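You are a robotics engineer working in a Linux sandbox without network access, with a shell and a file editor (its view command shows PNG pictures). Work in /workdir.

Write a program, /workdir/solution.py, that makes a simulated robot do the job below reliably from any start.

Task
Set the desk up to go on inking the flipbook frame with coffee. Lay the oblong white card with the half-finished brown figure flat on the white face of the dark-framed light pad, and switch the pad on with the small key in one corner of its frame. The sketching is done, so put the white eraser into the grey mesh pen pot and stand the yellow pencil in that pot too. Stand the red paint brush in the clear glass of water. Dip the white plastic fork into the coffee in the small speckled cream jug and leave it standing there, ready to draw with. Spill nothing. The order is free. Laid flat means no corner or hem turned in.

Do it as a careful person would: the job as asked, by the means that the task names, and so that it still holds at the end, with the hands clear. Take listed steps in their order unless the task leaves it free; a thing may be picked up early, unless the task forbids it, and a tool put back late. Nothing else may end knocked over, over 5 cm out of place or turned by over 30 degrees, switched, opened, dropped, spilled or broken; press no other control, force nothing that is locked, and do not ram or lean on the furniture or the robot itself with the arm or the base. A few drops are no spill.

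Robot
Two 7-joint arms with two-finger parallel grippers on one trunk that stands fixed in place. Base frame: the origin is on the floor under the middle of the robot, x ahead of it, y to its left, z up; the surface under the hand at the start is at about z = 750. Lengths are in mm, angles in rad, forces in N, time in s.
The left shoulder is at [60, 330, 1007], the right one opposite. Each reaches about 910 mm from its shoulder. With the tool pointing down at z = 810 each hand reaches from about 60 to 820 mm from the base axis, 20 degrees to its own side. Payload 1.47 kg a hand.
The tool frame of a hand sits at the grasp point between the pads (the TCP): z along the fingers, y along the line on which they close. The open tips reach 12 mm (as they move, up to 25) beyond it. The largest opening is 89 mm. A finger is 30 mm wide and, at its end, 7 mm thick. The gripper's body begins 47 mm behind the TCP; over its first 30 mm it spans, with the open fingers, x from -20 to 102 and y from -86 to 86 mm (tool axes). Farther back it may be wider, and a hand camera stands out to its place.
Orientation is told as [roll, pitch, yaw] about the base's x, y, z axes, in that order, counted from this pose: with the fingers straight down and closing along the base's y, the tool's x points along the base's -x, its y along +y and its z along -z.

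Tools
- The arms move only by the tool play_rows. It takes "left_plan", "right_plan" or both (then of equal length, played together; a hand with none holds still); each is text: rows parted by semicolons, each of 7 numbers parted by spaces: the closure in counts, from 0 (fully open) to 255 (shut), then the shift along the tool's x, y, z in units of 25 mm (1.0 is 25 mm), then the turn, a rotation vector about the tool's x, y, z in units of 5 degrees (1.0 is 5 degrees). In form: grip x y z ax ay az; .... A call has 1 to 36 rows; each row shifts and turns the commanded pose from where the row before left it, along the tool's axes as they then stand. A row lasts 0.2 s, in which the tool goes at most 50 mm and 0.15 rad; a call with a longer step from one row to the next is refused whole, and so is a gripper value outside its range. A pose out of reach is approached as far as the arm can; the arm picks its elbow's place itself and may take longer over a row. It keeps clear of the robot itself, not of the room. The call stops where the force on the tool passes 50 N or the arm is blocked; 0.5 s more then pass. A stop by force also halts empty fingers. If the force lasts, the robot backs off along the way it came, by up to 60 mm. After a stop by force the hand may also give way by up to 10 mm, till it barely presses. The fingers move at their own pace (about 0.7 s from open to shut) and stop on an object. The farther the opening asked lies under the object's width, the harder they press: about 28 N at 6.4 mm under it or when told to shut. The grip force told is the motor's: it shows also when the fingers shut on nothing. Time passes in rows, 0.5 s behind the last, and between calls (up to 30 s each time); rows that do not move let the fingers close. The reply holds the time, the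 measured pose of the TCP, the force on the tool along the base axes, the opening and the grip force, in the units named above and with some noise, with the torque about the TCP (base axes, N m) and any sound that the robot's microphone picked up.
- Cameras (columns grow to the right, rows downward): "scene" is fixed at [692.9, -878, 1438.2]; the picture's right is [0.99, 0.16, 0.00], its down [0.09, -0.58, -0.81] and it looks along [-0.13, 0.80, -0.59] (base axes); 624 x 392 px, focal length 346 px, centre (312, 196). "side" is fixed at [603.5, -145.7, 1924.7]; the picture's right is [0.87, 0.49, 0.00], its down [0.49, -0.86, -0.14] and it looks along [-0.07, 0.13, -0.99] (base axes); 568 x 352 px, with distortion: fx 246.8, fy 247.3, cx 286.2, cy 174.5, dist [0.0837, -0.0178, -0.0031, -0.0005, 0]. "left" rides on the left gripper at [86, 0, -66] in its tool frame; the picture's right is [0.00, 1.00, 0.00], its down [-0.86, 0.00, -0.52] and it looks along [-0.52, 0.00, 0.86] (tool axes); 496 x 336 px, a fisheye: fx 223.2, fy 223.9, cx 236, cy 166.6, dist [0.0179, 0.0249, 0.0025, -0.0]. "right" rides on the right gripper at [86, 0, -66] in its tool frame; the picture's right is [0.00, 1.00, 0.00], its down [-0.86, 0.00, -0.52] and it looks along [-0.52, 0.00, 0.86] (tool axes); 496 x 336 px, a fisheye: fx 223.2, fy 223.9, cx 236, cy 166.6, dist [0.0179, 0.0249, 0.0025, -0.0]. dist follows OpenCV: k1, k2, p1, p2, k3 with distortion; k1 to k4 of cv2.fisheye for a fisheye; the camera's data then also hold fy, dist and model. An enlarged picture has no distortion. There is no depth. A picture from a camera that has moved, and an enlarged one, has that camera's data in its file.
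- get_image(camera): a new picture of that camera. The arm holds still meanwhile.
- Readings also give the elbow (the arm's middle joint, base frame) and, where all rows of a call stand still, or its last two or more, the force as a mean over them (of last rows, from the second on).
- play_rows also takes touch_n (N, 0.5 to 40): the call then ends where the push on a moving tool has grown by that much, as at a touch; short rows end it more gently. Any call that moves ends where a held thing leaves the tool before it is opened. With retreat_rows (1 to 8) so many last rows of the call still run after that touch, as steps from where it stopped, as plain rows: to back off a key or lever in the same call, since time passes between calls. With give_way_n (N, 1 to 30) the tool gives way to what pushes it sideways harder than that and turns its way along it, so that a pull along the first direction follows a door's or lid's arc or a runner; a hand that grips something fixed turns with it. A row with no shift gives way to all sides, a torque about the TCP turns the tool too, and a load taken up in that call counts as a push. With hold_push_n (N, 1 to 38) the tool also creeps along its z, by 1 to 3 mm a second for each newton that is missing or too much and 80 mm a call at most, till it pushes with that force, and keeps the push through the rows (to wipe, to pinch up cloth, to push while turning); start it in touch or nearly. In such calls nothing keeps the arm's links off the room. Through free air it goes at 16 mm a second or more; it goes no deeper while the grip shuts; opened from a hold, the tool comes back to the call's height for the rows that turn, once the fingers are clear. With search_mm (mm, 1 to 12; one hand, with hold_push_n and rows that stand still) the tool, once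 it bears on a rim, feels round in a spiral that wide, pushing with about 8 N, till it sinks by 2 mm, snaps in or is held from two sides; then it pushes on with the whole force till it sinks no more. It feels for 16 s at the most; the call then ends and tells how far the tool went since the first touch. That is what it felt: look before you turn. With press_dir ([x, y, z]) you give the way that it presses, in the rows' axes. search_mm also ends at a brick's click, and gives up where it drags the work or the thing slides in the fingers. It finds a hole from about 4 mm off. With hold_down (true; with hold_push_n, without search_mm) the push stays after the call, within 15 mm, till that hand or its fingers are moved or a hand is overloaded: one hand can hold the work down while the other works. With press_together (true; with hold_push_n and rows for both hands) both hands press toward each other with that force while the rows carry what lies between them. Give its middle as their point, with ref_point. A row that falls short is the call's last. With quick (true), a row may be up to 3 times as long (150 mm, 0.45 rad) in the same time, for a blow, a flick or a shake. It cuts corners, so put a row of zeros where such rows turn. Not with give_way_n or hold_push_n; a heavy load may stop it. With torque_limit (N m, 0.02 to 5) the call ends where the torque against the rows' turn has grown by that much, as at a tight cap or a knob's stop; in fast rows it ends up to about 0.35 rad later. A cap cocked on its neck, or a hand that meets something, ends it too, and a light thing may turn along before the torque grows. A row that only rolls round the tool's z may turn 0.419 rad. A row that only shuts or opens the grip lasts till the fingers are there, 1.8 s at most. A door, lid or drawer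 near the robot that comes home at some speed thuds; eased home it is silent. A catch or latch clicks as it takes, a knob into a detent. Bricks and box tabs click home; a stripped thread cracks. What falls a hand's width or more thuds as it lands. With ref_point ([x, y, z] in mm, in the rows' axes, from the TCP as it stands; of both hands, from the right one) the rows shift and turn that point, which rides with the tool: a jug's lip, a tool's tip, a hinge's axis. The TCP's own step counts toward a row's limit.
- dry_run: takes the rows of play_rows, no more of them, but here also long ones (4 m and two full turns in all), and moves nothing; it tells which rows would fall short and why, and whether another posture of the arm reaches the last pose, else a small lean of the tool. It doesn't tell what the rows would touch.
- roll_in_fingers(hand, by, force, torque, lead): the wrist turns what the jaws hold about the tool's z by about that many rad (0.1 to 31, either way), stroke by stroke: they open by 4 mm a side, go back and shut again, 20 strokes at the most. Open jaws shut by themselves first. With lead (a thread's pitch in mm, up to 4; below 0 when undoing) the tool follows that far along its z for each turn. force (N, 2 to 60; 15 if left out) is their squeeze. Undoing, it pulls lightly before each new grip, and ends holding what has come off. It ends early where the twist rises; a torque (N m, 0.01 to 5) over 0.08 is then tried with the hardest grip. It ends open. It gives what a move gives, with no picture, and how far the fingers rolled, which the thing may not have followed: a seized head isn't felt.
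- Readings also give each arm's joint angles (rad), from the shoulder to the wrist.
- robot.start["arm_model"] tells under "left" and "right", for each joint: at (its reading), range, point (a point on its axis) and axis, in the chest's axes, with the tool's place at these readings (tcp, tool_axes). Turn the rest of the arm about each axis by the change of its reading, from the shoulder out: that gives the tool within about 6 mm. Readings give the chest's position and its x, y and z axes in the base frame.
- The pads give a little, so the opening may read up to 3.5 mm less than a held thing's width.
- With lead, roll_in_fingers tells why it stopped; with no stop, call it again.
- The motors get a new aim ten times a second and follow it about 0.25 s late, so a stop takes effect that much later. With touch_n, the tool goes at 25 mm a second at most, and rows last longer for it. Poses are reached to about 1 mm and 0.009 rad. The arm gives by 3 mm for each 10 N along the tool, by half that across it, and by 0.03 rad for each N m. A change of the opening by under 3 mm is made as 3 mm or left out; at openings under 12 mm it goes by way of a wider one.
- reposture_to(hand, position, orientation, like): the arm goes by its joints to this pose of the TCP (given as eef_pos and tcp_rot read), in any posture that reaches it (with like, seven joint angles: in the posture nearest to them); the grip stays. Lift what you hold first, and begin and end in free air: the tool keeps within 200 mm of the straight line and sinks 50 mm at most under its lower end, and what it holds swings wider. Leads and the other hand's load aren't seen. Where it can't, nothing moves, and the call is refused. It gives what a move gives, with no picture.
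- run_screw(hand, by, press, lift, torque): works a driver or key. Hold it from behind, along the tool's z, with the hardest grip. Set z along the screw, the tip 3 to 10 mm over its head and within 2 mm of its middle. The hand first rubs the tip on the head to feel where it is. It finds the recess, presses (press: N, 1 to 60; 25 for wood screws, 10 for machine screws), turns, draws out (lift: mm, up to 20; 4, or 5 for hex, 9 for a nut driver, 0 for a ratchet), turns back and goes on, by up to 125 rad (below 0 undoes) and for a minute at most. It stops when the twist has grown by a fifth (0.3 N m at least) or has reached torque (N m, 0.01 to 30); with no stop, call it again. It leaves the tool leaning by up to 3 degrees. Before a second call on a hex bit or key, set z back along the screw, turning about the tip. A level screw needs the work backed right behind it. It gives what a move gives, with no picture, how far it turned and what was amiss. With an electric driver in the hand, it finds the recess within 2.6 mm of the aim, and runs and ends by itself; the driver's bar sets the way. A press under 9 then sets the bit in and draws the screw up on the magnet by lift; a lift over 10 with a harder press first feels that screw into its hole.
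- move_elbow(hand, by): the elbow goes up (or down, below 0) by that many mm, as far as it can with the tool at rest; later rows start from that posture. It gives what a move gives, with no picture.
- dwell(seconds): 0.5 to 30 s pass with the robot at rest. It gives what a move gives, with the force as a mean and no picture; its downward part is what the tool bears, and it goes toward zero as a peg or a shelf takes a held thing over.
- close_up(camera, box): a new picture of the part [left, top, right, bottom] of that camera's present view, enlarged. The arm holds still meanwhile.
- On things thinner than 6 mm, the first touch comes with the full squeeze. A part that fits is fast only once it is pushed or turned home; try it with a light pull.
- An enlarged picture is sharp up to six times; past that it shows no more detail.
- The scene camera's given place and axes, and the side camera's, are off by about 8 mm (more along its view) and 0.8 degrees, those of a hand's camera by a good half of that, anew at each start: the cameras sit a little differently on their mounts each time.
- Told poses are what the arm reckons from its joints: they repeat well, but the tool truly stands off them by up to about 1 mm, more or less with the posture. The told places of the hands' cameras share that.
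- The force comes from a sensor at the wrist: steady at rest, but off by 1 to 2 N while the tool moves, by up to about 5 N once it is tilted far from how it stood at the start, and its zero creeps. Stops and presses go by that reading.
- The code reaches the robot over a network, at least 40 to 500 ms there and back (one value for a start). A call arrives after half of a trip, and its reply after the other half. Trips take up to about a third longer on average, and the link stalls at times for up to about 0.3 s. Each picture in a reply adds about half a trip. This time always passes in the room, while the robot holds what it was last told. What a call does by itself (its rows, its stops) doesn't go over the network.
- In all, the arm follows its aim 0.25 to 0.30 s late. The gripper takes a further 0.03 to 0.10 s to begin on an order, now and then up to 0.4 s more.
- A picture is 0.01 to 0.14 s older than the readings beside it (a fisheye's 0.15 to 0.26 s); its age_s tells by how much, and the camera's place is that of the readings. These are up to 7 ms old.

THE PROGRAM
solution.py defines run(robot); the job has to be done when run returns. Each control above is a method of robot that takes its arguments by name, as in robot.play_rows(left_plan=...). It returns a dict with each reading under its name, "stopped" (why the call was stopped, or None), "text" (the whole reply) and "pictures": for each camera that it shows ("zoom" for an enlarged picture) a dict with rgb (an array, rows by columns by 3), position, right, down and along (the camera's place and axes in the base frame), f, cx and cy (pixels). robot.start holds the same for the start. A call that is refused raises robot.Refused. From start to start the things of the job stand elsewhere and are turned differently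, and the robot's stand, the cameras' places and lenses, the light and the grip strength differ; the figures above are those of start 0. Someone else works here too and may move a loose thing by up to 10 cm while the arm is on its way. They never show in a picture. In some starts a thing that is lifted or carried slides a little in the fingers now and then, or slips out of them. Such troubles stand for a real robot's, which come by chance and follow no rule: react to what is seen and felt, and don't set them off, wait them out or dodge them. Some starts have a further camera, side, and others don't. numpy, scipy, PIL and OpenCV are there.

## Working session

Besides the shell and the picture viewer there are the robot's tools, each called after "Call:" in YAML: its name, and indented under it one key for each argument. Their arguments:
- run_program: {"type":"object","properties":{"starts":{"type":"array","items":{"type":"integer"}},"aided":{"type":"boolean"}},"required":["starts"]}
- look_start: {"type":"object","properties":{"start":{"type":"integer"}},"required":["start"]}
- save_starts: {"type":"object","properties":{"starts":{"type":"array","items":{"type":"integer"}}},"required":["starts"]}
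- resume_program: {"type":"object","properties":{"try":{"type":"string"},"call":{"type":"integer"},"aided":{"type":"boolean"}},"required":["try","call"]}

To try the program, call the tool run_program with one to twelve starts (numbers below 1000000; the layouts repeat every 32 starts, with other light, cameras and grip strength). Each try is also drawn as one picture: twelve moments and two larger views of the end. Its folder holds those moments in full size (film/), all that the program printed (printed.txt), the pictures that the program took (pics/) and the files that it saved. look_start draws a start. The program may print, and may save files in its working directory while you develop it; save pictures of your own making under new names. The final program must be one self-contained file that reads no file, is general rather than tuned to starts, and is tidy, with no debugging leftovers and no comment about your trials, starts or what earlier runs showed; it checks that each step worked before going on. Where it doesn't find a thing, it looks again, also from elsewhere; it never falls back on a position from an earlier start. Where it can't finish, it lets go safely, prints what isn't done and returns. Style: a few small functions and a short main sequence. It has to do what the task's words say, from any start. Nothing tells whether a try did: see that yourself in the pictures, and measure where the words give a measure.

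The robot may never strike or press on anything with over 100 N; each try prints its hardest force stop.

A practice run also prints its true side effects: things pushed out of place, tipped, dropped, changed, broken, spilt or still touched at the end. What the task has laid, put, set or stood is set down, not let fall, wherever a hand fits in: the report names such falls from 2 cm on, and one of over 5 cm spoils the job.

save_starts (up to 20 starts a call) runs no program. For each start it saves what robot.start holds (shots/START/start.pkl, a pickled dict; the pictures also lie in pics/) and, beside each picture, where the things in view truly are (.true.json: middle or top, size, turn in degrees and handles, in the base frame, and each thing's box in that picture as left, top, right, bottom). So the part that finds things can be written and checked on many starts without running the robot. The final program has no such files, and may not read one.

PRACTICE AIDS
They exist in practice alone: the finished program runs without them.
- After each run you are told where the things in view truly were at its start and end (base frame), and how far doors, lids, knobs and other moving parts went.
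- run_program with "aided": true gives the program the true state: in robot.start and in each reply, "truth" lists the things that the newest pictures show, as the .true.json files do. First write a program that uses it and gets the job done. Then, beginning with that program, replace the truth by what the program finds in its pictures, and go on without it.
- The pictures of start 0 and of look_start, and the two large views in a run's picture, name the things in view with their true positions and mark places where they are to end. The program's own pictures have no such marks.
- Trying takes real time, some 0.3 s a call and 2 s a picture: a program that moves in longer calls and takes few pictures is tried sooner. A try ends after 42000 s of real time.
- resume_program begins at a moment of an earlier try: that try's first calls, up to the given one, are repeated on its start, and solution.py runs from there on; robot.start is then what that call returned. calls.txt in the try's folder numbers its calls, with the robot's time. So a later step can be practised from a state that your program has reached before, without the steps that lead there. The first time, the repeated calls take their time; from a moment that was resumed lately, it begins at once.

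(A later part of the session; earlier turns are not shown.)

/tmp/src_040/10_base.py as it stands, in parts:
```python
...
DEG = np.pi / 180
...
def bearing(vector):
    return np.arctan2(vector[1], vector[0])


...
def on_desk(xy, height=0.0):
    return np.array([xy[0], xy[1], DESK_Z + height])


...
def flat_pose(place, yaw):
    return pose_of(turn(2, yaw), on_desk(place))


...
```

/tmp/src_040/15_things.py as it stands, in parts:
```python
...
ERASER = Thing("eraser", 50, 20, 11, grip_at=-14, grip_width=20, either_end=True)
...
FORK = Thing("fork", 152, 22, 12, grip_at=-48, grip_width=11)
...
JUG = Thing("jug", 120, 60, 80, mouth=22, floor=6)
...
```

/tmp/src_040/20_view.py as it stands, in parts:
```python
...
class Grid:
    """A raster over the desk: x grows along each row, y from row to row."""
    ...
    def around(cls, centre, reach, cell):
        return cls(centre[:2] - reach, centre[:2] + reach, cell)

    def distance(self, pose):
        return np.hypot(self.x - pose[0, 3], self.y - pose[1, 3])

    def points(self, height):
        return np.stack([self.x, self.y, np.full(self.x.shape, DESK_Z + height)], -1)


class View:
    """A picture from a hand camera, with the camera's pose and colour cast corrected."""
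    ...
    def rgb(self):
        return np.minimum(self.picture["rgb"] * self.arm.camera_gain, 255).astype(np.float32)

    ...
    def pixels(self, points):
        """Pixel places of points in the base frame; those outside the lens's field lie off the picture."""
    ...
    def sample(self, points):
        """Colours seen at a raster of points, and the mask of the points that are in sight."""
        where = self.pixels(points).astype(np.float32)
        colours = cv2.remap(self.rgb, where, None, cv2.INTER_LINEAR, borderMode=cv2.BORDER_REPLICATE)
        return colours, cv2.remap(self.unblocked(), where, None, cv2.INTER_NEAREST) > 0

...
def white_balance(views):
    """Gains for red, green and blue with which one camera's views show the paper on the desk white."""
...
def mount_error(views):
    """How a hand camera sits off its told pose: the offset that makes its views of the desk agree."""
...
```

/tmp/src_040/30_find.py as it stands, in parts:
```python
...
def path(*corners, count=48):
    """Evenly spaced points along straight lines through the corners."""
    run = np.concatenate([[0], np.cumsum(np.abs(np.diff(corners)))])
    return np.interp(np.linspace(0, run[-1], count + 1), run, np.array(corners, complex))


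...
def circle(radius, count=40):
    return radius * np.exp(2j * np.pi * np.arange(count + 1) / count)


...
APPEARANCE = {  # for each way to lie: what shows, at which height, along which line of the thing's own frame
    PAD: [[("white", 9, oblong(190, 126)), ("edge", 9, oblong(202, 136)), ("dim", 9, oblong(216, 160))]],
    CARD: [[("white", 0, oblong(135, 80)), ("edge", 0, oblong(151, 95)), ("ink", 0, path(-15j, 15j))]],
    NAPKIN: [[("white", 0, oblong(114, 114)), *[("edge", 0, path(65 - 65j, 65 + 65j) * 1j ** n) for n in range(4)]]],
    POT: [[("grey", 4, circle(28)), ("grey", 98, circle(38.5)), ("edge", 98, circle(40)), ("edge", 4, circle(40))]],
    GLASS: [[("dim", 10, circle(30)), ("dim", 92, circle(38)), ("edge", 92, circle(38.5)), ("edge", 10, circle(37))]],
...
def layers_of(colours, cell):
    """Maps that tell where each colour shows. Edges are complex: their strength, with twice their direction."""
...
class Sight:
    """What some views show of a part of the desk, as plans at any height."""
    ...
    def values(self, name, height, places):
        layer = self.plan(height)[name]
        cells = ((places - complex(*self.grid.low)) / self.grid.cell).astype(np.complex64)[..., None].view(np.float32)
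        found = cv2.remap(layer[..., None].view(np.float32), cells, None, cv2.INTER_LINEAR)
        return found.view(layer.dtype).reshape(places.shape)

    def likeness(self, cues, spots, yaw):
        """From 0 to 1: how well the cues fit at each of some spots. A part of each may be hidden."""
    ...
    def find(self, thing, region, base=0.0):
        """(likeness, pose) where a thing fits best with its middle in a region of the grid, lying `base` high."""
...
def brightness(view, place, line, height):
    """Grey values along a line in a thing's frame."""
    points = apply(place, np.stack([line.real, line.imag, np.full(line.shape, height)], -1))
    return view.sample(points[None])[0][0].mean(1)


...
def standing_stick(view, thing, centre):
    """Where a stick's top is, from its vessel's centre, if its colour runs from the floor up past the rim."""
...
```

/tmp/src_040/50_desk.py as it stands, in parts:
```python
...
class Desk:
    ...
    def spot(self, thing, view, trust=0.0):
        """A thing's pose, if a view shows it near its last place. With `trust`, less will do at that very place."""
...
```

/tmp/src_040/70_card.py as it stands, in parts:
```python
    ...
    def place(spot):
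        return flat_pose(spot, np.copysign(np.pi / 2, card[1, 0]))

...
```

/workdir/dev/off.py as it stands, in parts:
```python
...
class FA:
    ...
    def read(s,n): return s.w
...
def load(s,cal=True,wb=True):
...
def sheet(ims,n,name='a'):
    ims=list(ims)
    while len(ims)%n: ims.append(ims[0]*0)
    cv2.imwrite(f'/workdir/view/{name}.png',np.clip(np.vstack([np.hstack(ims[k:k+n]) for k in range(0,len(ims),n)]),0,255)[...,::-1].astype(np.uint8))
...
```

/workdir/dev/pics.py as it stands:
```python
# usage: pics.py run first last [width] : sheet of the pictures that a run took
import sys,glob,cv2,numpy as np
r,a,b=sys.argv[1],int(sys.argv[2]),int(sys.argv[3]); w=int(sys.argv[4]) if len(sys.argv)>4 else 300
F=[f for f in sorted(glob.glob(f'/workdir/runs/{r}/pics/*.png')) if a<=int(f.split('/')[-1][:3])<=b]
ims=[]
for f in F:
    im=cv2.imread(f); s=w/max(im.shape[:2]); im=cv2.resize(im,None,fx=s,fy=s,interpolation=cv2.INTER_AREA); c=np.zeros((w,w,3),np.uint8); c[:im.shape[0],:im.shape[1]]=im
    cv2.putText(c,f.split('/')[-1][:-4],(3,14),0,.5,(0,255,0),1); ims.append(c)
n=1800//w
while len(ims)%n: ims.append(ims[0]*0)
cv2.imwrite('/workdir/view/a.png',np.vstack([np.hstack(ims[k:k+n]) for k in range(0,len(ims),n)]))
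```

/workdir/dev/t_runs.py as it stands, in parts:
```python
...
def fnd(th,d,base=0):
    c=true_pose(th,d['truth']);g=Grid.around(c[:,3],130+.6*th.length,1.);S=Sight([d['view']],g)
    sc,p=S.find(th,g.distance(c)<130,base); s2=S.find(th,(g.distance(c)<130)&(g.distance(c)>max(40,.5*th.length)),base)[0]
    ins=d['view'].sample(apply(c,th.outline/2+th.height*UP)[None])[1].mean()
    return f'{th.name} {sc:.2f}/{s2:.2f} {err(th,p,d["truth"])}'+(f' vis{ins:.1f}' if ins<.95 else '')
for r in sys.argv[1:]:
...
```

```bash
cd /workdir && cat runs/044_start139/printed.txt; ls runs/044_start139 runs/044_start139/pics | grep -v json | tr '\n' ' '; echo; cat runs/044_start126/printed.txt; ls runs/044_start126/pics | grep -v json | tr '\n' ' '
```

```text
Setback: stopped in row 22 (left hand): the held thing left the tool; the commanded pose is now the measured one
runs/044_start139: calls.txt film film.png pics printed.txt solution.py  runs/044_start139/pics: 000_left.png 000_right.png 000_scene.png 000_side.png 002_left.png 004_right.png 009_left.png 013_left.png 016_left.png 020_left.png 025_right.png 028_right.png 032_right.png 036_right.png 041_zoom.png 046_zoom.png 050_zoom.png 055_zoom.png 068_zoom.png 071_zoom.png 075_zoom.png 080_left.png 095_left.png 105_zoom.png 110_zoom.png 113_zoom.png 118_right.png 140_zoom.png 145_zoom.png 148_zoom.png 153_left.png 169_zoom.png 173_zoom.png 176_zoom.png 181_left.png 195_left.png 200_left.png 208_zoom.png 212_zoom.png 215_zoom.png 222_right.png 238_right.png 244_right.png 251_zoom.png 256_zoom.png 259_zoom.png 267_right.png 276_zoom.png 281_left.png 295_zoom.png 298_zoom.png 301_zoom.png 307_zoom.png 310_zoom.png 314_zoom.png 317_zoom.png 321_zoom.png 
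Setback: stopped in row 19 (left hand): the held thing left the tool; the commanded pose is now the measured one
Not done: putting the eraser into the pen pot (the eraser was not found).
000_left.png 000_right.png 000_scene.png 000_side.png 002_left.png 004_right.png 009_left.png 012_left.png 016_left.png 019_left.png 024_right.png 028_right.png 031_right.png 035_right.png 040_zoom.png 045_zoom.png 049_zoom.png 054_zoom.png 067_zoom.png 070_zoom.png 074_zoom.png 081_left.png 103_zoom.png 106_zoom.png 109_zoom.png 113_left.png 116_left.png 119_left.png 123_left.png 127_right.png 131_right.png 134_right.png 137_right.png 142_zoom.png 145_left.png 149_left.png 152_left.png 155_left.png 160_right.png 163_right.png 167_right.png 170_right.png 175_zoom.png 178_zoom.png 181_zoom.png 188_zoom.png 196_left.png 210_left.png 215_left.png 225_zoom.png 229_zoom.png 233_zoom.png 237_right.png 257_zoom.png 260_zoom.png 264_right.png 279_right.png 285_right.png 292_zoom.png 295_zoom.png 298_zoom.png 303_right.png 322_zoom.png 325_zoom.png 331_right.png 345_right.png 350_right.png 360_zoom.png 364_zoom.png 367_zoom.png 371_left.png 380_zoom.png 387_left.png 403_zoom.png 406_zoom.png 411_left.png 419_zoom.png 422_zoom.png 425_zoom.png 430_zoom.png 434_zoom.png 437_left.png 440_left.png 443_left.png 446_left.png 450_right.png 453_right.png 456_right.png 459_right.png 464_zoom.png 467_left.png 470_left.png 473_left.png 476_left.png 480_right.png 483_right.png 486_right.png 490_right.png 494_zoom.png 498_zoom.png 501_zoom.png 505_zoom.png 508_zoom.png 511_zoom.png 
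```

```bash
cd /workdir && python dev/pics.py 044_start139 140 176 300
```

```text
(no output)
```

View /workdir/view/a.png

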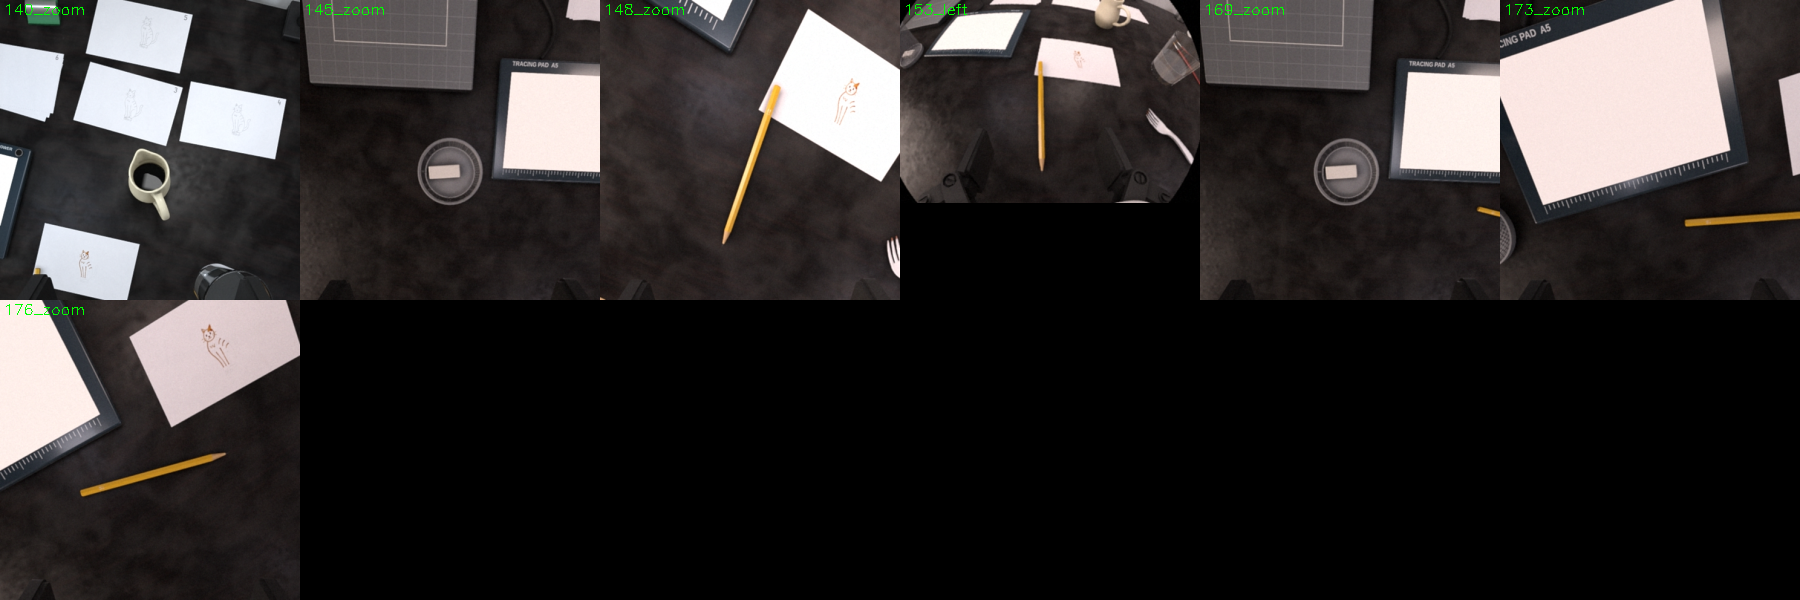

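```bash
cd /workdir && cat runs/044_start139/pics/140_zoom.json; echo; sed -n 108,142p runs/044_start139/calls.txt | cut -c1-160; cat dev/t_reg.py; cat dev/fake.py
```

```text
{"position": [781.7, -159.2, 1101.1], "right": [0.2347, -0.9721, 0.0004], "down": [-0.972, -0.2347, -0.0162], "along": [0.0157, 0.0034, -0.9999], "f": 372.7, "cx": 247.8, "cy": 378.6, "age_s": 0.238}
108 201.3 s play_rows
109 202.8 s play_rows
110 205.5 s play_rows
111 208.1 s play_rows
112 209.2 s play_rows
113 210.8 s play_rows
114 212.8 s reposture_to
115 214.1 s play_rows
116 215.3 s dwell
117 215.5 s close_up
118 218.3 s reposture_to
119 220.8 s reposture_to
120 222.1 s dwell
121 222.3 s close_up
122 225.1 s reposture_to
123 226.3 s dwell
124 226.5 s close_up
125 237.4 s reposture_to
126 237.6 s dry_run
127 238.8 s dwell
128 239.0 s get_image
129 240.8 s play_rows
130 242.7 s play_rows
131 243.9 s dwell
132 244.9 s play_rows
133 245.8 s play_rows
134 246.8 s play_rows
135 247.7 s play_rows
136 248.7 s play_rows
137 249.8 s play_rows
138 251.1 s play_rows
139 256.3 s play_rows
140 259.4 s reposture_to
141 261.0 s play_rows
142 262.2 s dwell
"""Scores of the finder on all recorded looks: python t_reg.py things [first run] [code]"""
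import os
os.environ['OMP_NUM_THREADS']=os.environ['OPENBLAS_NUM_THREADS']='1'
exec(open('/workdir/dev/off.py').read())
from multiprocessing import Pool
cv2.setNumThreads(1)
things=[BY[n] for n in sys.argv[1].split(',')] if sys.argv[1] else THINGS
if len(sys.argv)>3: exec(sys.argv[3])
def one(r):
    D,A=load(r); out=[]
    S=[d for d in D if 'survey' in [t[0] for t in d['tag']]][:8]
    if len(S)<8: return out
    first={JUG:flat_pose((807,1),1.5)} if r=='025_start36' else {}
    for i,d in enumerate(D):
        tag=dict(d['tag'][::-1]); kind='confirm' if 'confirm' in tag else 'locate' if 'locate' in tag and 'survey' not in tag else None
        if not kind or i+1>=len(D): continue
        th=BY[tag[kind]]; last=D[i+1]['places'][th.name] if kind=='locate' else d['places'][th.name]
        if kind=='locate': first.setdefault(th,last)
        if th not in things or (r=='025_start36' and th is JUG): continue
        if kind=='confirm' and not all(d['view'].overlooks(apply(last,0.8*th.outline+h*UP)) for h in (0,th.height)): continue
        G=Grid.around(last[:,3],45+0.6*th.length,1.0)
        base=9*(th is not PAD and PAD.distance_to(apply(np.linalg.inv(d['places']['light pad']),last[:3,3]))<0)
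        sc,p=Sight([d['view']],G).find(th,G.distance(last)<40,base)
        out.append((r,i,kind,th.name,sc,99 if p is None else np.linalg.norm((p-last)[:2,3])))
    G=Grid(*WORKSPACE,2.0); sight=Sight([d['view'] for d in S],G); e=D[-1]['edge']
    for th,last in first.items():
        if th not in things: continue
        room=(G.x>e-5)&(G.x<e+720); near=G.distance(last)<110
        for v in VESSELS:
            if v is not th and v in first: room&=G.distance(first[v])>(50 if th in VESSELS else 20)
        sc,p=sight.find(th,room&near)
        out.append((r,0,'survey',th.name,sc/max(sight.find(th,room&~near)[0],.01),99 if p is None else np.linalg.norm((p-last)[:2,3])))
    return out
if __name__=='__main__':
    runs=[r for r in sorted(os.listdir('runs')) if r[:3]>=(sys.argv[2:] or ['013'])[0] and os.path.exists(f'runs/{r}/data.pkl')]
    R=sum(Pool(os.cpu_count()).map(one,runs,1),[])
    for kind in ('survey','locate','confirm'):
        for th in THINGS:
            L=sorted((x for x in R if x[2]==kind and x[3]==th.name),key=lambda x:x[4])
            f=lambda L,k:' '.join(f'{x[k]:.2f}({x[0].replace("_start","/")}#{x[1]})' for x in L[:5])
            if L: print(kind,th.name,len(L),'med %.2f'%L[len(L)//2][4],f(L,4),'\n     shift',f(sorted(L,key=lambda x:-x[5]),5))
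exec(open('/workdir/dev/off.py').read())
import json,os
KNOWN={20:[(660,30),(532,66,127),(425,538,0),(390,-30,-118),(918,-279,26),(739,-390,0),(580,-83,87),(762,-103,34)],
21:[(710,-20),(633,123,160),(565,297,0),(591,193,-177),(692,-211,86),(558,-551,0),(477,-289,-112),(933,-326,88)],
22:[(510,-70),(269,84,12),(413,359,0),(439,26,114),(853,-416,63),(370,-309,0),(591,-95,27),(557,-286,132)],
23:[(610,-20),(335,-18,110),(645,414,0),(437,90,99),(776,-337,-112),(493,-416,0),(477,-113,98),(650,-177,160)],
24:[(610,-20),(414,6,27),(500,274,0),(554,-202,-117),(608,-326,2),(626,-505,0),(340,-309,-138),(692,-200,-83)],
25:[(660,30),(462,-118,-150),(543,239,0),(455,19,78),(669,-372,-36),(512,-515,0),(714,39,-20),(777,-124,63)],
26:[(660,-20),(566,-120,-174),(637,433,0),(445,22,-23),(669,-411,50),(438,-174,0),(476,-376,-54),(732,-162,-152)],
27:[(660,30),(450,-54,-160),(398,271,0),(528,110,-38),(700,-325,26),(569,-73,0),(391,-200,-168),(803,-121,47)],
28:[(710,-20),(445,123,-92),(519,221,0),(668,-208,-80),(844,-309,-139),(460,-214,0),(458,-342,-121),(833,-5,146)],
29:[(660,30),(356,-4,-27),(590,123,0),(434,201,-19),(727,-292,24),(445,-451,0),(768,80,55),(771,-38,1)],
30:[(660,30),(492,45,-36),(563,315,0),(779,-28,-50),(727,-400,49),(523,-397,0),(789,-201,-42),(662,-190,-119)],
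31:[(510,30),(336,-174,53),(262,269,0),(429,-90,-161),(913,-289,-1),(263,-434,0),(228,-62,102),(442,-254,37)],
32:[(510,30),(336,-174,53),(262,269,0),(170,121,174),(913,-289,-1),(263,-434,0),(228,-62,102),(442,-254,37)],
}
def layout(s):
    if s in KNOWN:
        c,*rest=KNOWN[s]; l={CARD:flat_pose(c,-np.pi/2),PAD:flat_pose(np.add(c,(65,240)),-np.pi/2)}
        for t,(x,y,a) in zip((ERASER,POT,PENCIL,BRUSH,GLASS,FORK,JUG),rest): l[t]=true_pose(t,{NAMES[t.name]:dict(centre=(x,y,0),yaw=a)})
        return l
    if s>=100: return random_layout(s)
    T={}
    for f in glob.glob(f'/workdir/shots/{s}/**/*.true.json',recursive=True):
        for t in json.load(open(f))['things']: T[t['name']]=t
    return {th:true_pose(th,T) for th in THINGS if NAMES[th.name] in T}
def random_layout(s):
    r=np.random.default_rng(s); c=np.array([r.choice([510,560,610,660,660,710]),r.choice([-70,-20,-20,30])])
    l={CARD:flat_pose(c,-np.pi/2),PAD:flat_pose(c+(65,240),-np.pi/2)}
    R={POT:(-160,350),GLASS:(-130,-400),JUG:(80,-175),ERASER:(-175,20),PENCIL:(-130,35),FORK:(-120,-160),BRUSH:(90,-340)}
    for t,m in R.items():
        while 1:
            p=flat_pose(c+m+r.choice([180,230,310])*np.sqrt(r.random())*heading(r.uniform(0,6.283))[:2],r.uniform(-np.pi,np.pi)); pts=apply(p,t.outline)
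            if min(np.linalg.norm((p[:3,3]-S)[:2]) for S in SHOULDER.values())>880 or pts[:,0].min()<c[0]-325: continue
            if pts[:,0].max()>c[0]+190 and pts[:,1].max()>c[1]-250: continue
            if min(o.distance_to(apply(np.linalg.inv(q),pts)).min()-(-20 if o is CARD else 10 if o is PAD else 5 if o is JUG else 22) for o,q in l.items() if t.mouth or o is not CARD)>0: break
        l[t]=p
    return l
class Fake:
    class Refused(Exception): pass
    def __init__(s,l):
        s.start=pickle.load(open('/workdir/shots/0/start.pkl','rb')); s.l=l; s.q={h:np.array(s.start[h+'_joint angles']) for h in SHOULDER}; s.n=0; s.lit=False; s.home=set(); s.ev=[]
        s.w={h:89 for h in SHOULDER}; s.held=8; s.T={h:pose_of(*forward(h,s.q[h])[:2:-1]) for h in SHOULDER}; s.travel=0
    def reply(s,text=''):
        s.n+=1; r=dict(stopped=None,text=text)
        for h,T in s.T.items():
            r.update({h+'_joint angles':s.q[h],h+'_eef_pos':T[:3,3],h+'_tcp_rot':Rotation.from_matrix(T[:3,:3]@turn(1,np.pi)).as_euler('xyz'),h+'_grip_width':s.w[h]})
        return r
    def dwell(s,seconds): return s.reply()
    def reposture_to(s,hand,position,orientation,like):
        s.travel+=np.abs(s.q[hand]-like).max(); s.q[hand]=np.array(like); s.T[hand]=pose_of(*forward(hand,s.q[hand])[:2:-1]); return s.reply()
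    def dry_run(s,**k): return s.reply('every row is in reach')
    def play_rows(s,left_plan=None,right_plan=None,**k):
        h='left' if left_plan else 'right'
        for row in (left_plan or right_plan).split(';'):
            v=np.array(row.split(),float); s.T[h]=s.T[h]@pose_of(Rotation.from_rotvec(v[4:]*5*DEG).as_matrix(),v[1:4]*25); s.w[h]=max(89*(1-v[0]/255),s.held)
            J=inverse(h,s.T[h])
            if len(J): s.q[h]=J[np.linalg.norm(J-s.q[h],axis=1).argmin()]
        return s.reply()
def world(d): return d.robot
Desk.look=lambda s,arm,box=None: s
Desk.spot=lambda s,t,v,trust=0: s.places[t]
Desk.confirm=lambda s,t,a: (setattr(s.robot,'held',t.grip_width or (s.robot.held if t.mouth else 1)),s.places[t])[1]
Arm.settle=lambda s,d: None
def take_stock(s):
    s.survey(); s.edge=s.robot.l[CARD][0,3]-330
    s.places={t:spun(p,np.pi*(t.either_end and p[1,0]>0)) for t,p in s.robot.l.items()}
    s.places[NAPKIN]=flat_pose(s.places[PAD][:2,3]+(-55,-870),12*DEG)
    for v in VESSELS: s.locate(v)
Desk.take_stock=take_stock
def shows_pad_lit(d,p,c): return d.robot.lit
def is_home(d,t):
    d.locate(HOME[t]); d.tops[t]=getattr(d.robot,t.name,None); return t in d.robot.home
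hook(globals(),'stand_in',lambda r,d,a,t,g,yaw:setattr(d.robot,t.name,-heading(yaw)*{BRUSH:67,FORK:38,PENCIL:56}[t]))
hook(globals(),'press_key',lambda r,d,f:setattr(d.robot,'lit',True)); hook(globals(),'carry_home',lambda r,d,t:d.robot.home.add(t))
EV=[]
def attempt(desk,step,*t):
    try: return step(desk,*t)
    except Failed as e: return str(e)
for n in ('bring_within_reach','lift_off_card','rake_options'): hook(globals(),n,None,lambda d,t,n=n:EV.append(n[:5]+' '+t.name))
def note(*a):
    if a[0]=='FAILED': EV.append('F:'+str([x for x,_ in stack()][:4])+a[2][:30])
def trial(s):
    EV.clear(); free_postures.cache_clear(); r=Fake(layout(s)); t=time.time(); _run(r)
    ev=[f'{e} x{EV.count(e)}' for e in dict.fromkeys(EV)]
    print(s,r.l[CARD][:2,3],'calls',r.n,'rad',round(r.travel),'cpu',round(time.time()-t),ev,flush=True)
if __name__=='__main__':
    for s in eval("np.r_["+sys.argv[1]+"]"): trial(int(s))
```

```bash
cd /workdir && python dev/pics.py 044_start126 74 142 360
```

```text
(no output)
```

View /workdir/view/a.png

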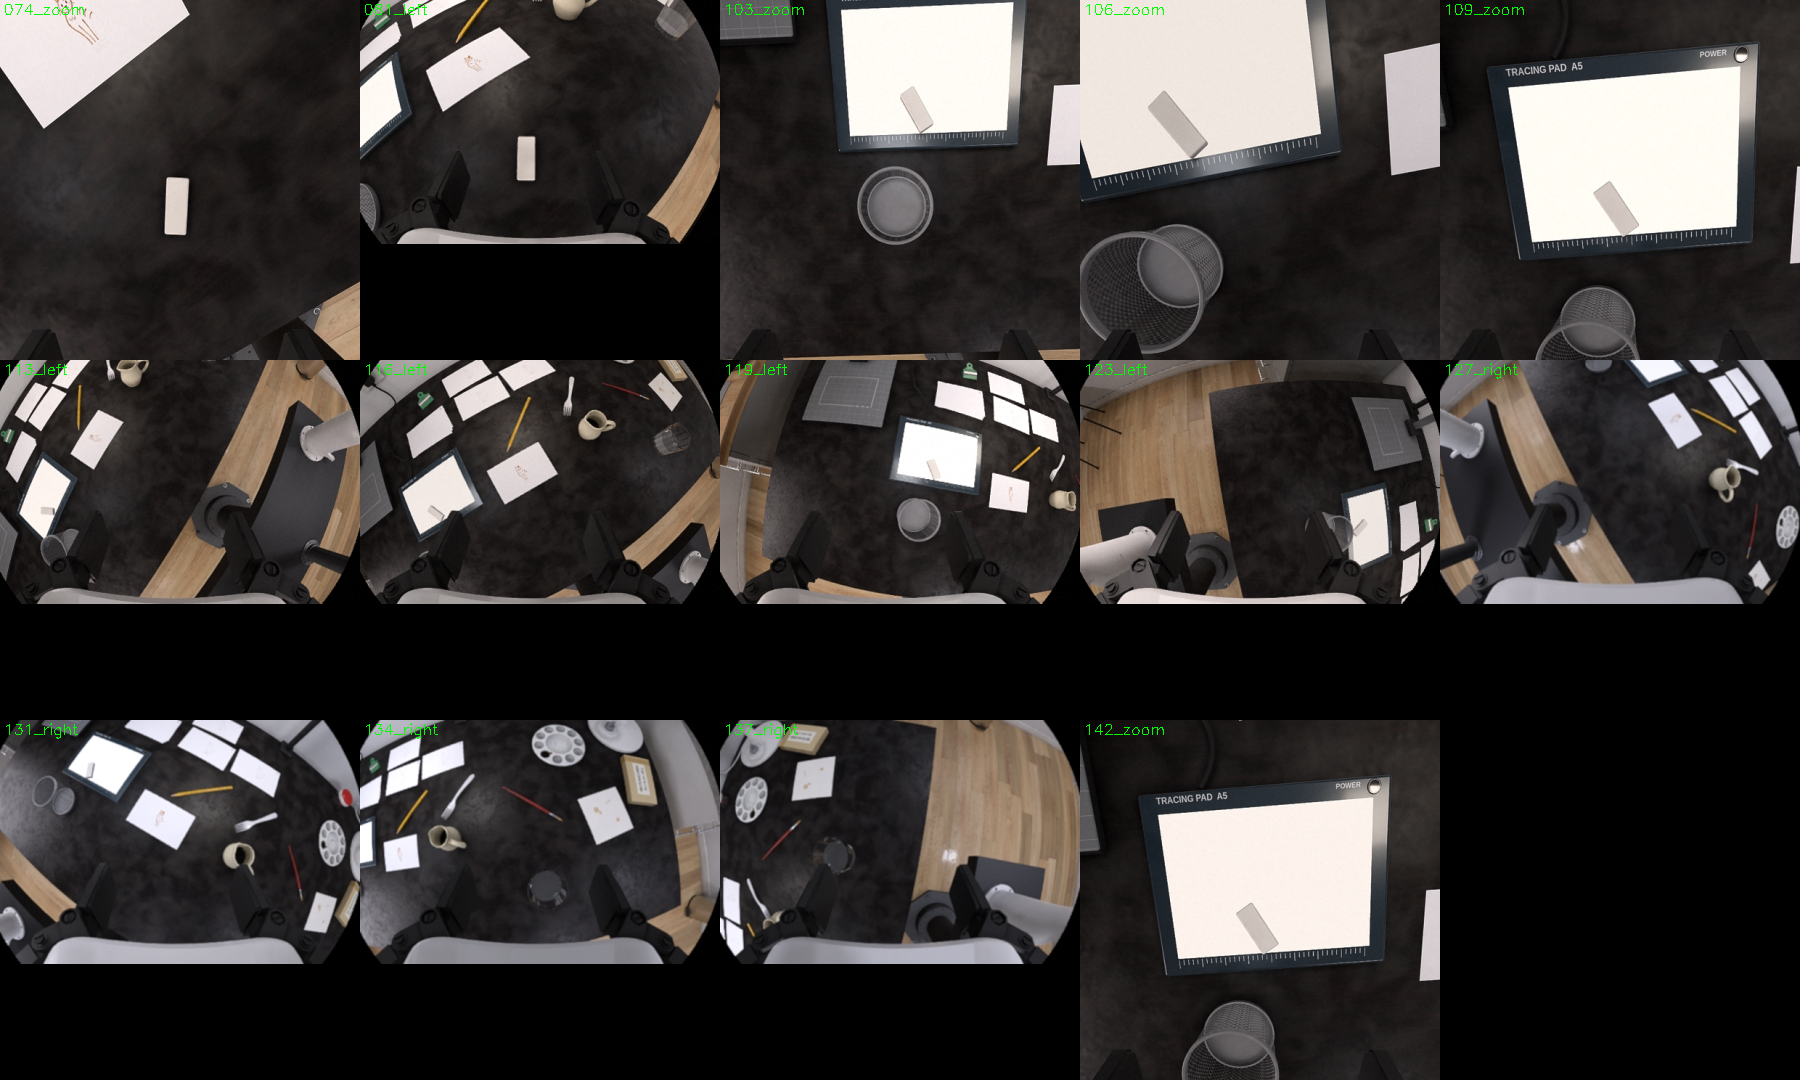

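```bash
cd /workdir && cat > dev/raw.py <<'EOF'
# views from the pictures of any run (no data.pkl needed)
exec(open('/workdir/dev/off.py').read())
import json,os
def raw(run):
    A={'left':FA(),'right':FA()}; V={}
    for f in sorted(glob.glob(f'/workdir/runs/{run}/pics/*.png')):
        n,k=os.path.basename(f)[:-4].split('_')
        if k in('scene','side') or n=='000': continue
        p=json.load(open(f[:-4]+'.json')); p['rgb']=cv2.imread(f)[...,::-1].copy(); V[int(n)]=(k,p)
    first=[View(p,A[k]) for k,p in list(V.values())[:10] if k in A]
    for h in A:
        vs=[v for v in first if v.arm is A[h]]; A[h].camera_error,A[h].camera_gain=mount_error(vs),white_balance(vs)
    return lambda n,h=None: View(V[n][1],A[h or V[n][0]])
def parts(sight,th,p,base,k=0):
    return [(c[0],round(float(sight.likeness([(c[0],c[1]+base,c[2])],np.array([complex(*p[:2,3])]),bearing(p[:,0]))[0]),2)) for c in APPEARANCE[th][k]]
EOF
cat > /tmp/t1.py <<'EOF'
exec(open('/workdir/dev/raw.py').read())
g=raw('044_start126'); t=flat_pose((688,298),55*DEG)
print(g(106,'left').arm.camera_gain)
for n in (103,106,109,142,175):
    v=g(n,'left'); G=Grid.around(t[:,3],160,1.0)
    for base in (0,9):
        S=Sight([v],G); sc,p=S.find(ERASER,G.distance(t)<130,base); print(n,base,round(float(sc),2),p[:2,3],bearing(p[:,0])/DEG,parts(S,ERASER,p,base))
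    print('  colour',v.sample(on_desk((688,298),20)[None,None])[0])
g=raw('044_start139')
for n in (140,314):
    v=g(n,'right'); G=Grid.around(on_desk((841,-149)),150,1.0); sc,p=Sight([v],G).find(JUG,G.distance(flat_pose((841,-149),0))<60); print(sc,p[:2,3],standing_stick(v,FORK,p[:3,3]))
EOF
python /tmp/t1.py
```

```text
[1. 1. 1.]
103 0 0.5 [684. 283.] -149.5186452990402 [('plain', 0.98), ('edge', 0.81), ('edge', 0.7), ('edge', 0.89)]
103 9 0.4 [680.6 283. ] 30.939720937064457 [('plain', 0.98), ('edge', 0.63), ('edge', 0.76), ('edge', 0.85)]
  colour [[[234.  231.8 225.7]]]
106 0 0.74 [683.6 285. ] -149.74782841709256 [('plain', 0.99), ('edge', 0.9), ('edge', 0.88), ('edge', 0.95)]
106 9 0.69 [681. 283.] -149.5186452990402 [('plain', 0.99), ('edge', 0.87), ('edge', 0.85), ('edge', 0.94)]
  colour [[[193.8 191.  185. ]]]
109 0 0.49 [681. 283.] -149.74782841709256 [('plain', 0.99), ('edge', 0.89), ('edge', 0.77), ('edge', 0.72)]
109 9 0.64 [681.4 283. ] 30.25217158290747 [('plain', 0.99), ('edge', 0.78), ('edge', 0.89), ('edge', 0.93)]
  colour [[[213.9 213.5 206. ]]]
142 0 0.62 [681.4 283.6] 29.56462222875048 [('plain', 0.98), ('edge', 0.78), ('edge', 0.86), ('edge', 0.93)]
142 9 0.63 [681.  283.4] 29.79380534680281 [('plain', 0.98), ('edge', 0.76), ('edge', 0.9), ('edge', 0.94)]
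  colour [[[210.  208.9 201. ]]]
175 0 0.65 [678.6 281.6] 30.02298846485514 [('plain', 0.97), ('edge', 0.84), ('edge', 0.84), ('edge', 0.95)]
175 9 0.64 [683.  284.4] 30.02298846485514 [('plain', 0.97), ('edge', 0.83), ('edge', 0.85), ('edge', 0.94)]
  colour [[[195.6 191.9 185.9]]]
0.6888446 [ 851.4 -142. ] [-26.7 -16.  147.1]Traceback (most recent call last):
  File "/tmp/t1.py", line 11, in <module>
    v=g(n,'right'); G=Grid.around(on_desk((841,-149)),150,1.0); sc,p=Sight([v],G).find(JUG,G.distance(flat_pose((841,-149),0))<60); print(sc,p[:2,3],standing_stick(v,FORK,p[:3,3]))
                                                                                                                                             ~^^^^^^
TypeError: 'NoneType' object is not subscriptable
```

```bash
cd /workdir && cat > /tmp/t1.py <<'EOF'
exec(open('/workdir/dev/raw.py').read())
g=raw('044_start126')
for n in (109,142,175,178):
    v=g(n,'left'); out=[]
    for dx,dy in product(range(4),repeat=2):
        t=flat_pose((681+dx,283+dy),0); G=Grid.around(t[:,3],160,1.0)
        S=Sight([v],G); sc,p=S.find(ERASER,G.distance(t)<130,9); out.append(f'{sc:.2f}'+('' if np.linalg.norm(p[:2,3]-(681,283))<8 else f'!{p[:2,3].round()}'))
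    print(n,*out)
EOF
python /tmp/t1.py; python dev/pics.py 044_start126 142 188 300
```

```text
109 0.64 0.64 0.64 0.64 0.64 0.64 0.64 0.64 0.64 0.64 0.10![683. 182.] 0.64 0.64 0.64 0.49 0.64
142 0.63 0.63 0.63 0.63 0.63 0.63 0.63 0.63 0.63 0.09![683. 356.] 0.09![683. 356.] 0.09![683. 181.] 0.63 0.63 0.63 0.63
175 0.64 0.64 0.64 0.64 0.64 0.64 0.64 0.64 0.64 0.64 0.64 0.64 0.64 0.64 0.64 0.64
178 0.60 0.60 0.60 0.60 0.60 0.60 0.60 0.60 0.60 0.10![683. 357.] 0.10![683. 357.] 0.60 0.60 0.60 0.42 0.60
```

View /workdir/view/a.png

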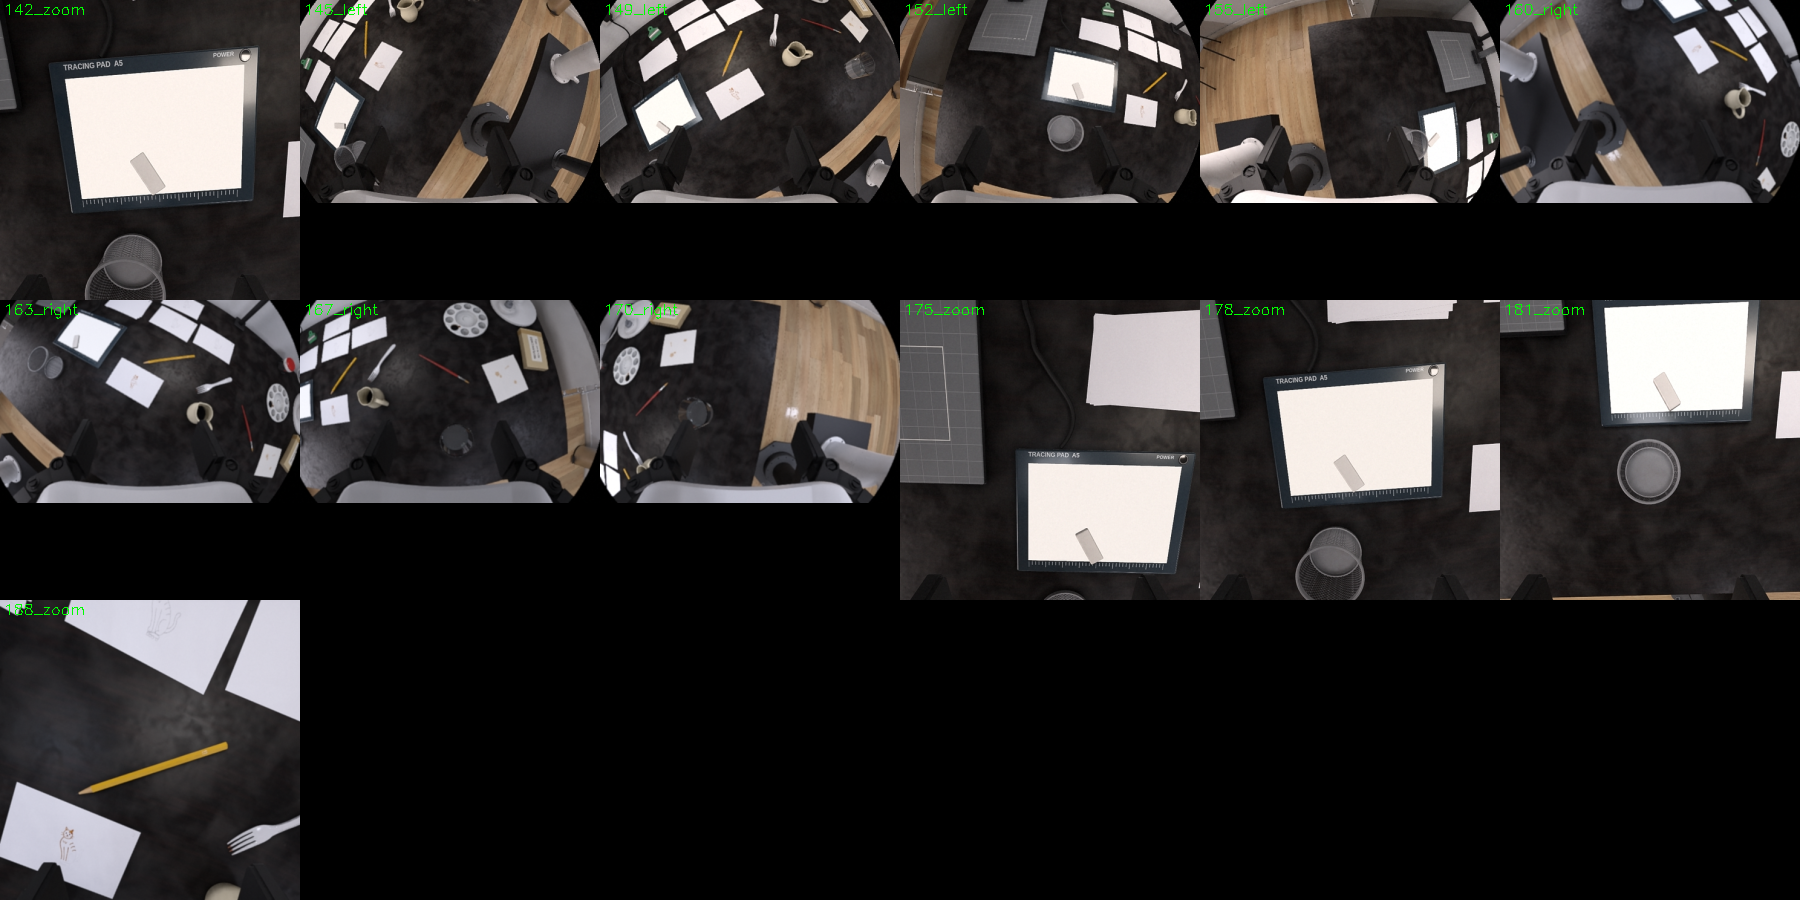

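```bash
cd /workdir && cat > dev/jugs.py <<'EOF'
# collects close looks at the jug from all runs -> /tmp/jugs.pkl
import os
os.environ['OMP_NUM_THREADS']=os.environ['OPENBLAS_NUM_THREADS']='1'
exec(open('/workdir/dev/raw.py').read())
from multiprocessing import Pool
cv2.setNumThreads(1)
def one(r):
    out=[]
    if os.path.exists(f'runs/{r}/data.pkl'):
        D,A=load(r)
        for i,d in enumerate(D[:-1]):
            tag=dict(d['tag'][::-1])
            if tag.get('locate')=='jug' and 'survey' not in tag and 'jug' in d['places']:
                p=D[i+1]['places']['jug']
                if np.linalg.norm((p-d['places']['jug'])[:2,3])<30 and 'survey' not in dict(D[i+1]['tag']): out.append((r,i,d['view'],p,'fork' in d['stowed']))
    return out
if __name__=='__main__':
    runs=[r for r in sorted(os.listdir('runs')) if r[:3]>='013']
    R=sum(Pool(os.cpu_count()).map(one,runs,1),[])
    g=raw('044_start139')
    for n in (50,110,140,307,310,314):
        v=g(n,'right'); G=Grid.around(on_desk((841,-149)),150,1.0); sc,p=Sight([v],G).find(JUG,G.distance(flat_pose((841,-149),0))<60)
        if sc>.3: R.append(('044_start139',n,v,p,False))
    pickle.dump(R,open('/tmp/jugs.pkl','wb'))
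    print(len(R),sum(x[4] for x in R))
    for r,i,v,p,s in R:
        if (standing_stick(v,FORK,p[:3,3]) is not None)!=s: print('wrong',r,i,s)
EOF
nproc; time python dev/jugs.py
```

```text
2
232 95
wrong 025_start36 30 False
wrong 025_start36 56 False
wrong 025_start36 94 False
wrong 025_start43 12 False
wrong 025_start43 20 False
wrong 025_start43 23 False
wrong 025_start43 43 True
wrong 044_start139 50 False
wrong 044_start139 110 False
wrong 044_start139 140 False
wrong 044_start139 307 False
real	0m39.250s
user	0m34.153s
sys	0m6.564s
```

```bash
cd /workdir && cat > /tmp/t2.py <<'EOF'
exec(open('/workdir/dev/raw.py').read())
R=pickle.load(open('/tmp/jugs.pkl','rb'))
seen=set(); ims=[]
def tile(r,i,v,p,s):
    G=Grid.around(p[:,3],60,0.8); im=v.sample(G.points(80))[0][:150,:150].copy()
    cv2.putText(im,f'{r.replace("_start","/")}#{i}',(2,12),0,.4,(0,255,0) if s else (255,0,0),1); return im
for x in R:
    if x[4] and x[0] not in seen: seen.add(x[0]); ims.append(tile(*x))
for x in R:
    if (standing_stick(x[2],FORK,x[3][:3,3]) is not None)!=x[4]: ims.append(tile(*x))
sheet(ims,12)
EOF
python /tmp/t2.py
```

```text
(no output)
```

View /workdir/view/a.png

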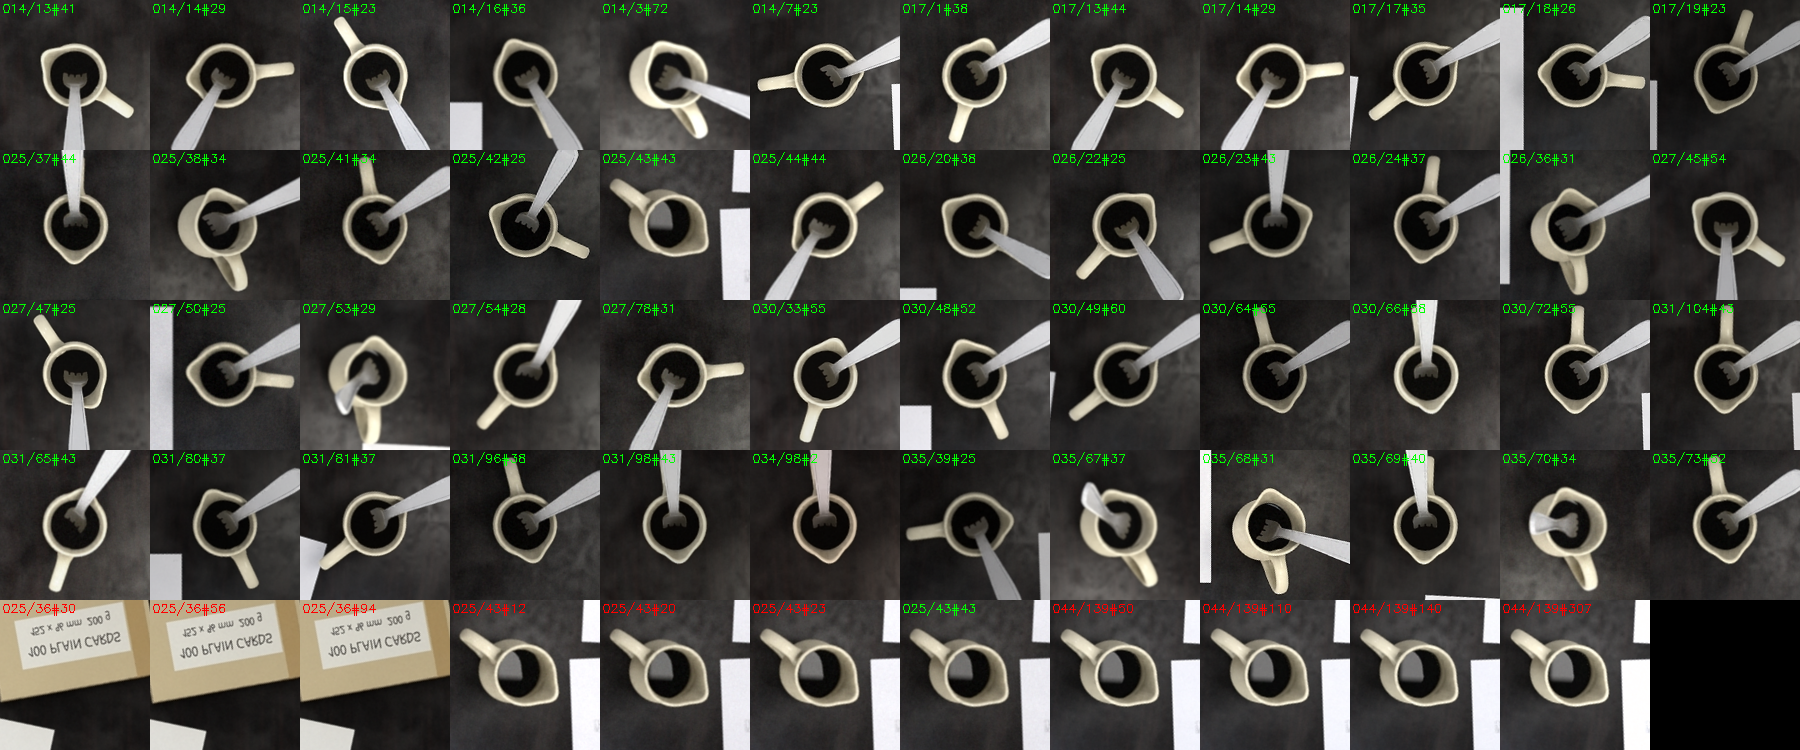

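```bash
cd /workdir && cat > /tmp/t2.py <<'EOF'
exec(open('/workdir/dev/raw.py').read())
R=[x for x in pickle.load(open('/tmp/jugs.pkl','rb')) if x[0]!='025_start36']
def best(view,place):
    thing,vessel,centre=FORK,JUG,place[:3,3]; lines=[]
    for rim, foot in product(circle(1, 120), (0, *circle(0.4, 6), *circle(0.85, 16)[3:14])):
        low, high = (on_desk(centre[:2] + (spot.real, spot.imag), height) for spot, height in
                     ((rim * foot * vessel.mouth, vessel.floor), (rim * (vessel.mouth - 3), vessel.height)))
        rise = high - low
        lines.append(low + np.outer(np.linspace(0.35, 0.95, 30) * thing.length / np.linalg.norm(rise), rise))
    px=view.pixels(np.array(lines)).astype(np.float32)
    g=cv2.remap(layers_of(view.rgb,0.8)['white']*view.rgb.mean(2),px,None,cv2.INTER_LINEAR)
    rim=np.median(brightness(view,place,circle(JUG.mouth+2),JUG.height))
    return np.percentile(g,20,axis=1).max()/rim, (np.median(g,axis=1)*((g>50).mean(1)>0.8)).max()/rim, rim
O=[(x[0].replace('_start','/'),x[1],x[4] and x[0]!='025_start43',*best(x[2],x[3])) for x in R]
for k in (3,4):
    print('pos',[(o[0],o[1],round(float(o[k]),2),int(o[5])) for o in sorted((o for o in O if o[2]),key=lambda o:o[k])[:10]])
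    print('neg',[(o[0],o[1],round(float(o[k]),2),int(o[5])) for o in sorted((o for o in O if not o[2]),key=lambda o:-o[k])[:10]])
EOF
python /tmp/t2.py
```

```text
pos [('027/53', 29, 0.73, 214), ('027/53', 52, 0.73, 191), ('035/70', 52, 0.74, 195), ('031/81', 48, 0.74, 205), ('035/67', 37, 0.74, 218), ('017/17', 35, 0.76, 222), ('035/67', 53, 0.76, 205), ('014/7', 23, 0.76, 237), ('026/22', 25, 0.77, 203), ('026/22', 55, 0.77, 235)]
neg [('025/43', 48, 0.84, 216), ('025/43', 20, 0.56, 207), ('044/139', 307, 0.56, 227), ('025/43', 23, 0.55, 214), ('025/43', 12, 0.54, 225), ('044/139', 110, 0.54, 221), ('044/139', 50, 0.53, 219), ('044/139', 140, 0.53, 224), ('039/75', 12, 0.02, 218), ('013/13', 22, 0.0, 192)]
pos [('027/53', 52, 0.83, 191), ('026/22', 25, 0.84, 203), ('026/22', 55, 0.84, 235), ('035/39', 25, 0.85, 161), ('027/45', 63, 0.86, 199), ('026/20', 38, 0.86, 200), ('027/47', 54, 0.86, 232), ('027/53', 29, 0.86, 214), ('035/70', 52, 0.86, 195), ('035/39', 46, 0.86, 162)]
neg [('025/43', 48, 1.01, 216), ('025/43', 20, 0.56, 207), ('044/139', 307, 0.56, 227), ('025/43', 23, 0.55, 214), ('025/43', 12, 0.55, 225), ('044/139', 110, 0.54, 221), ('044/139', 50, 0.54, 219), ('044/139', 140, 0.53, 224), ('013/13', 22, 0.0, 192), ('013/14', 15, 0.0, 192)]
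```

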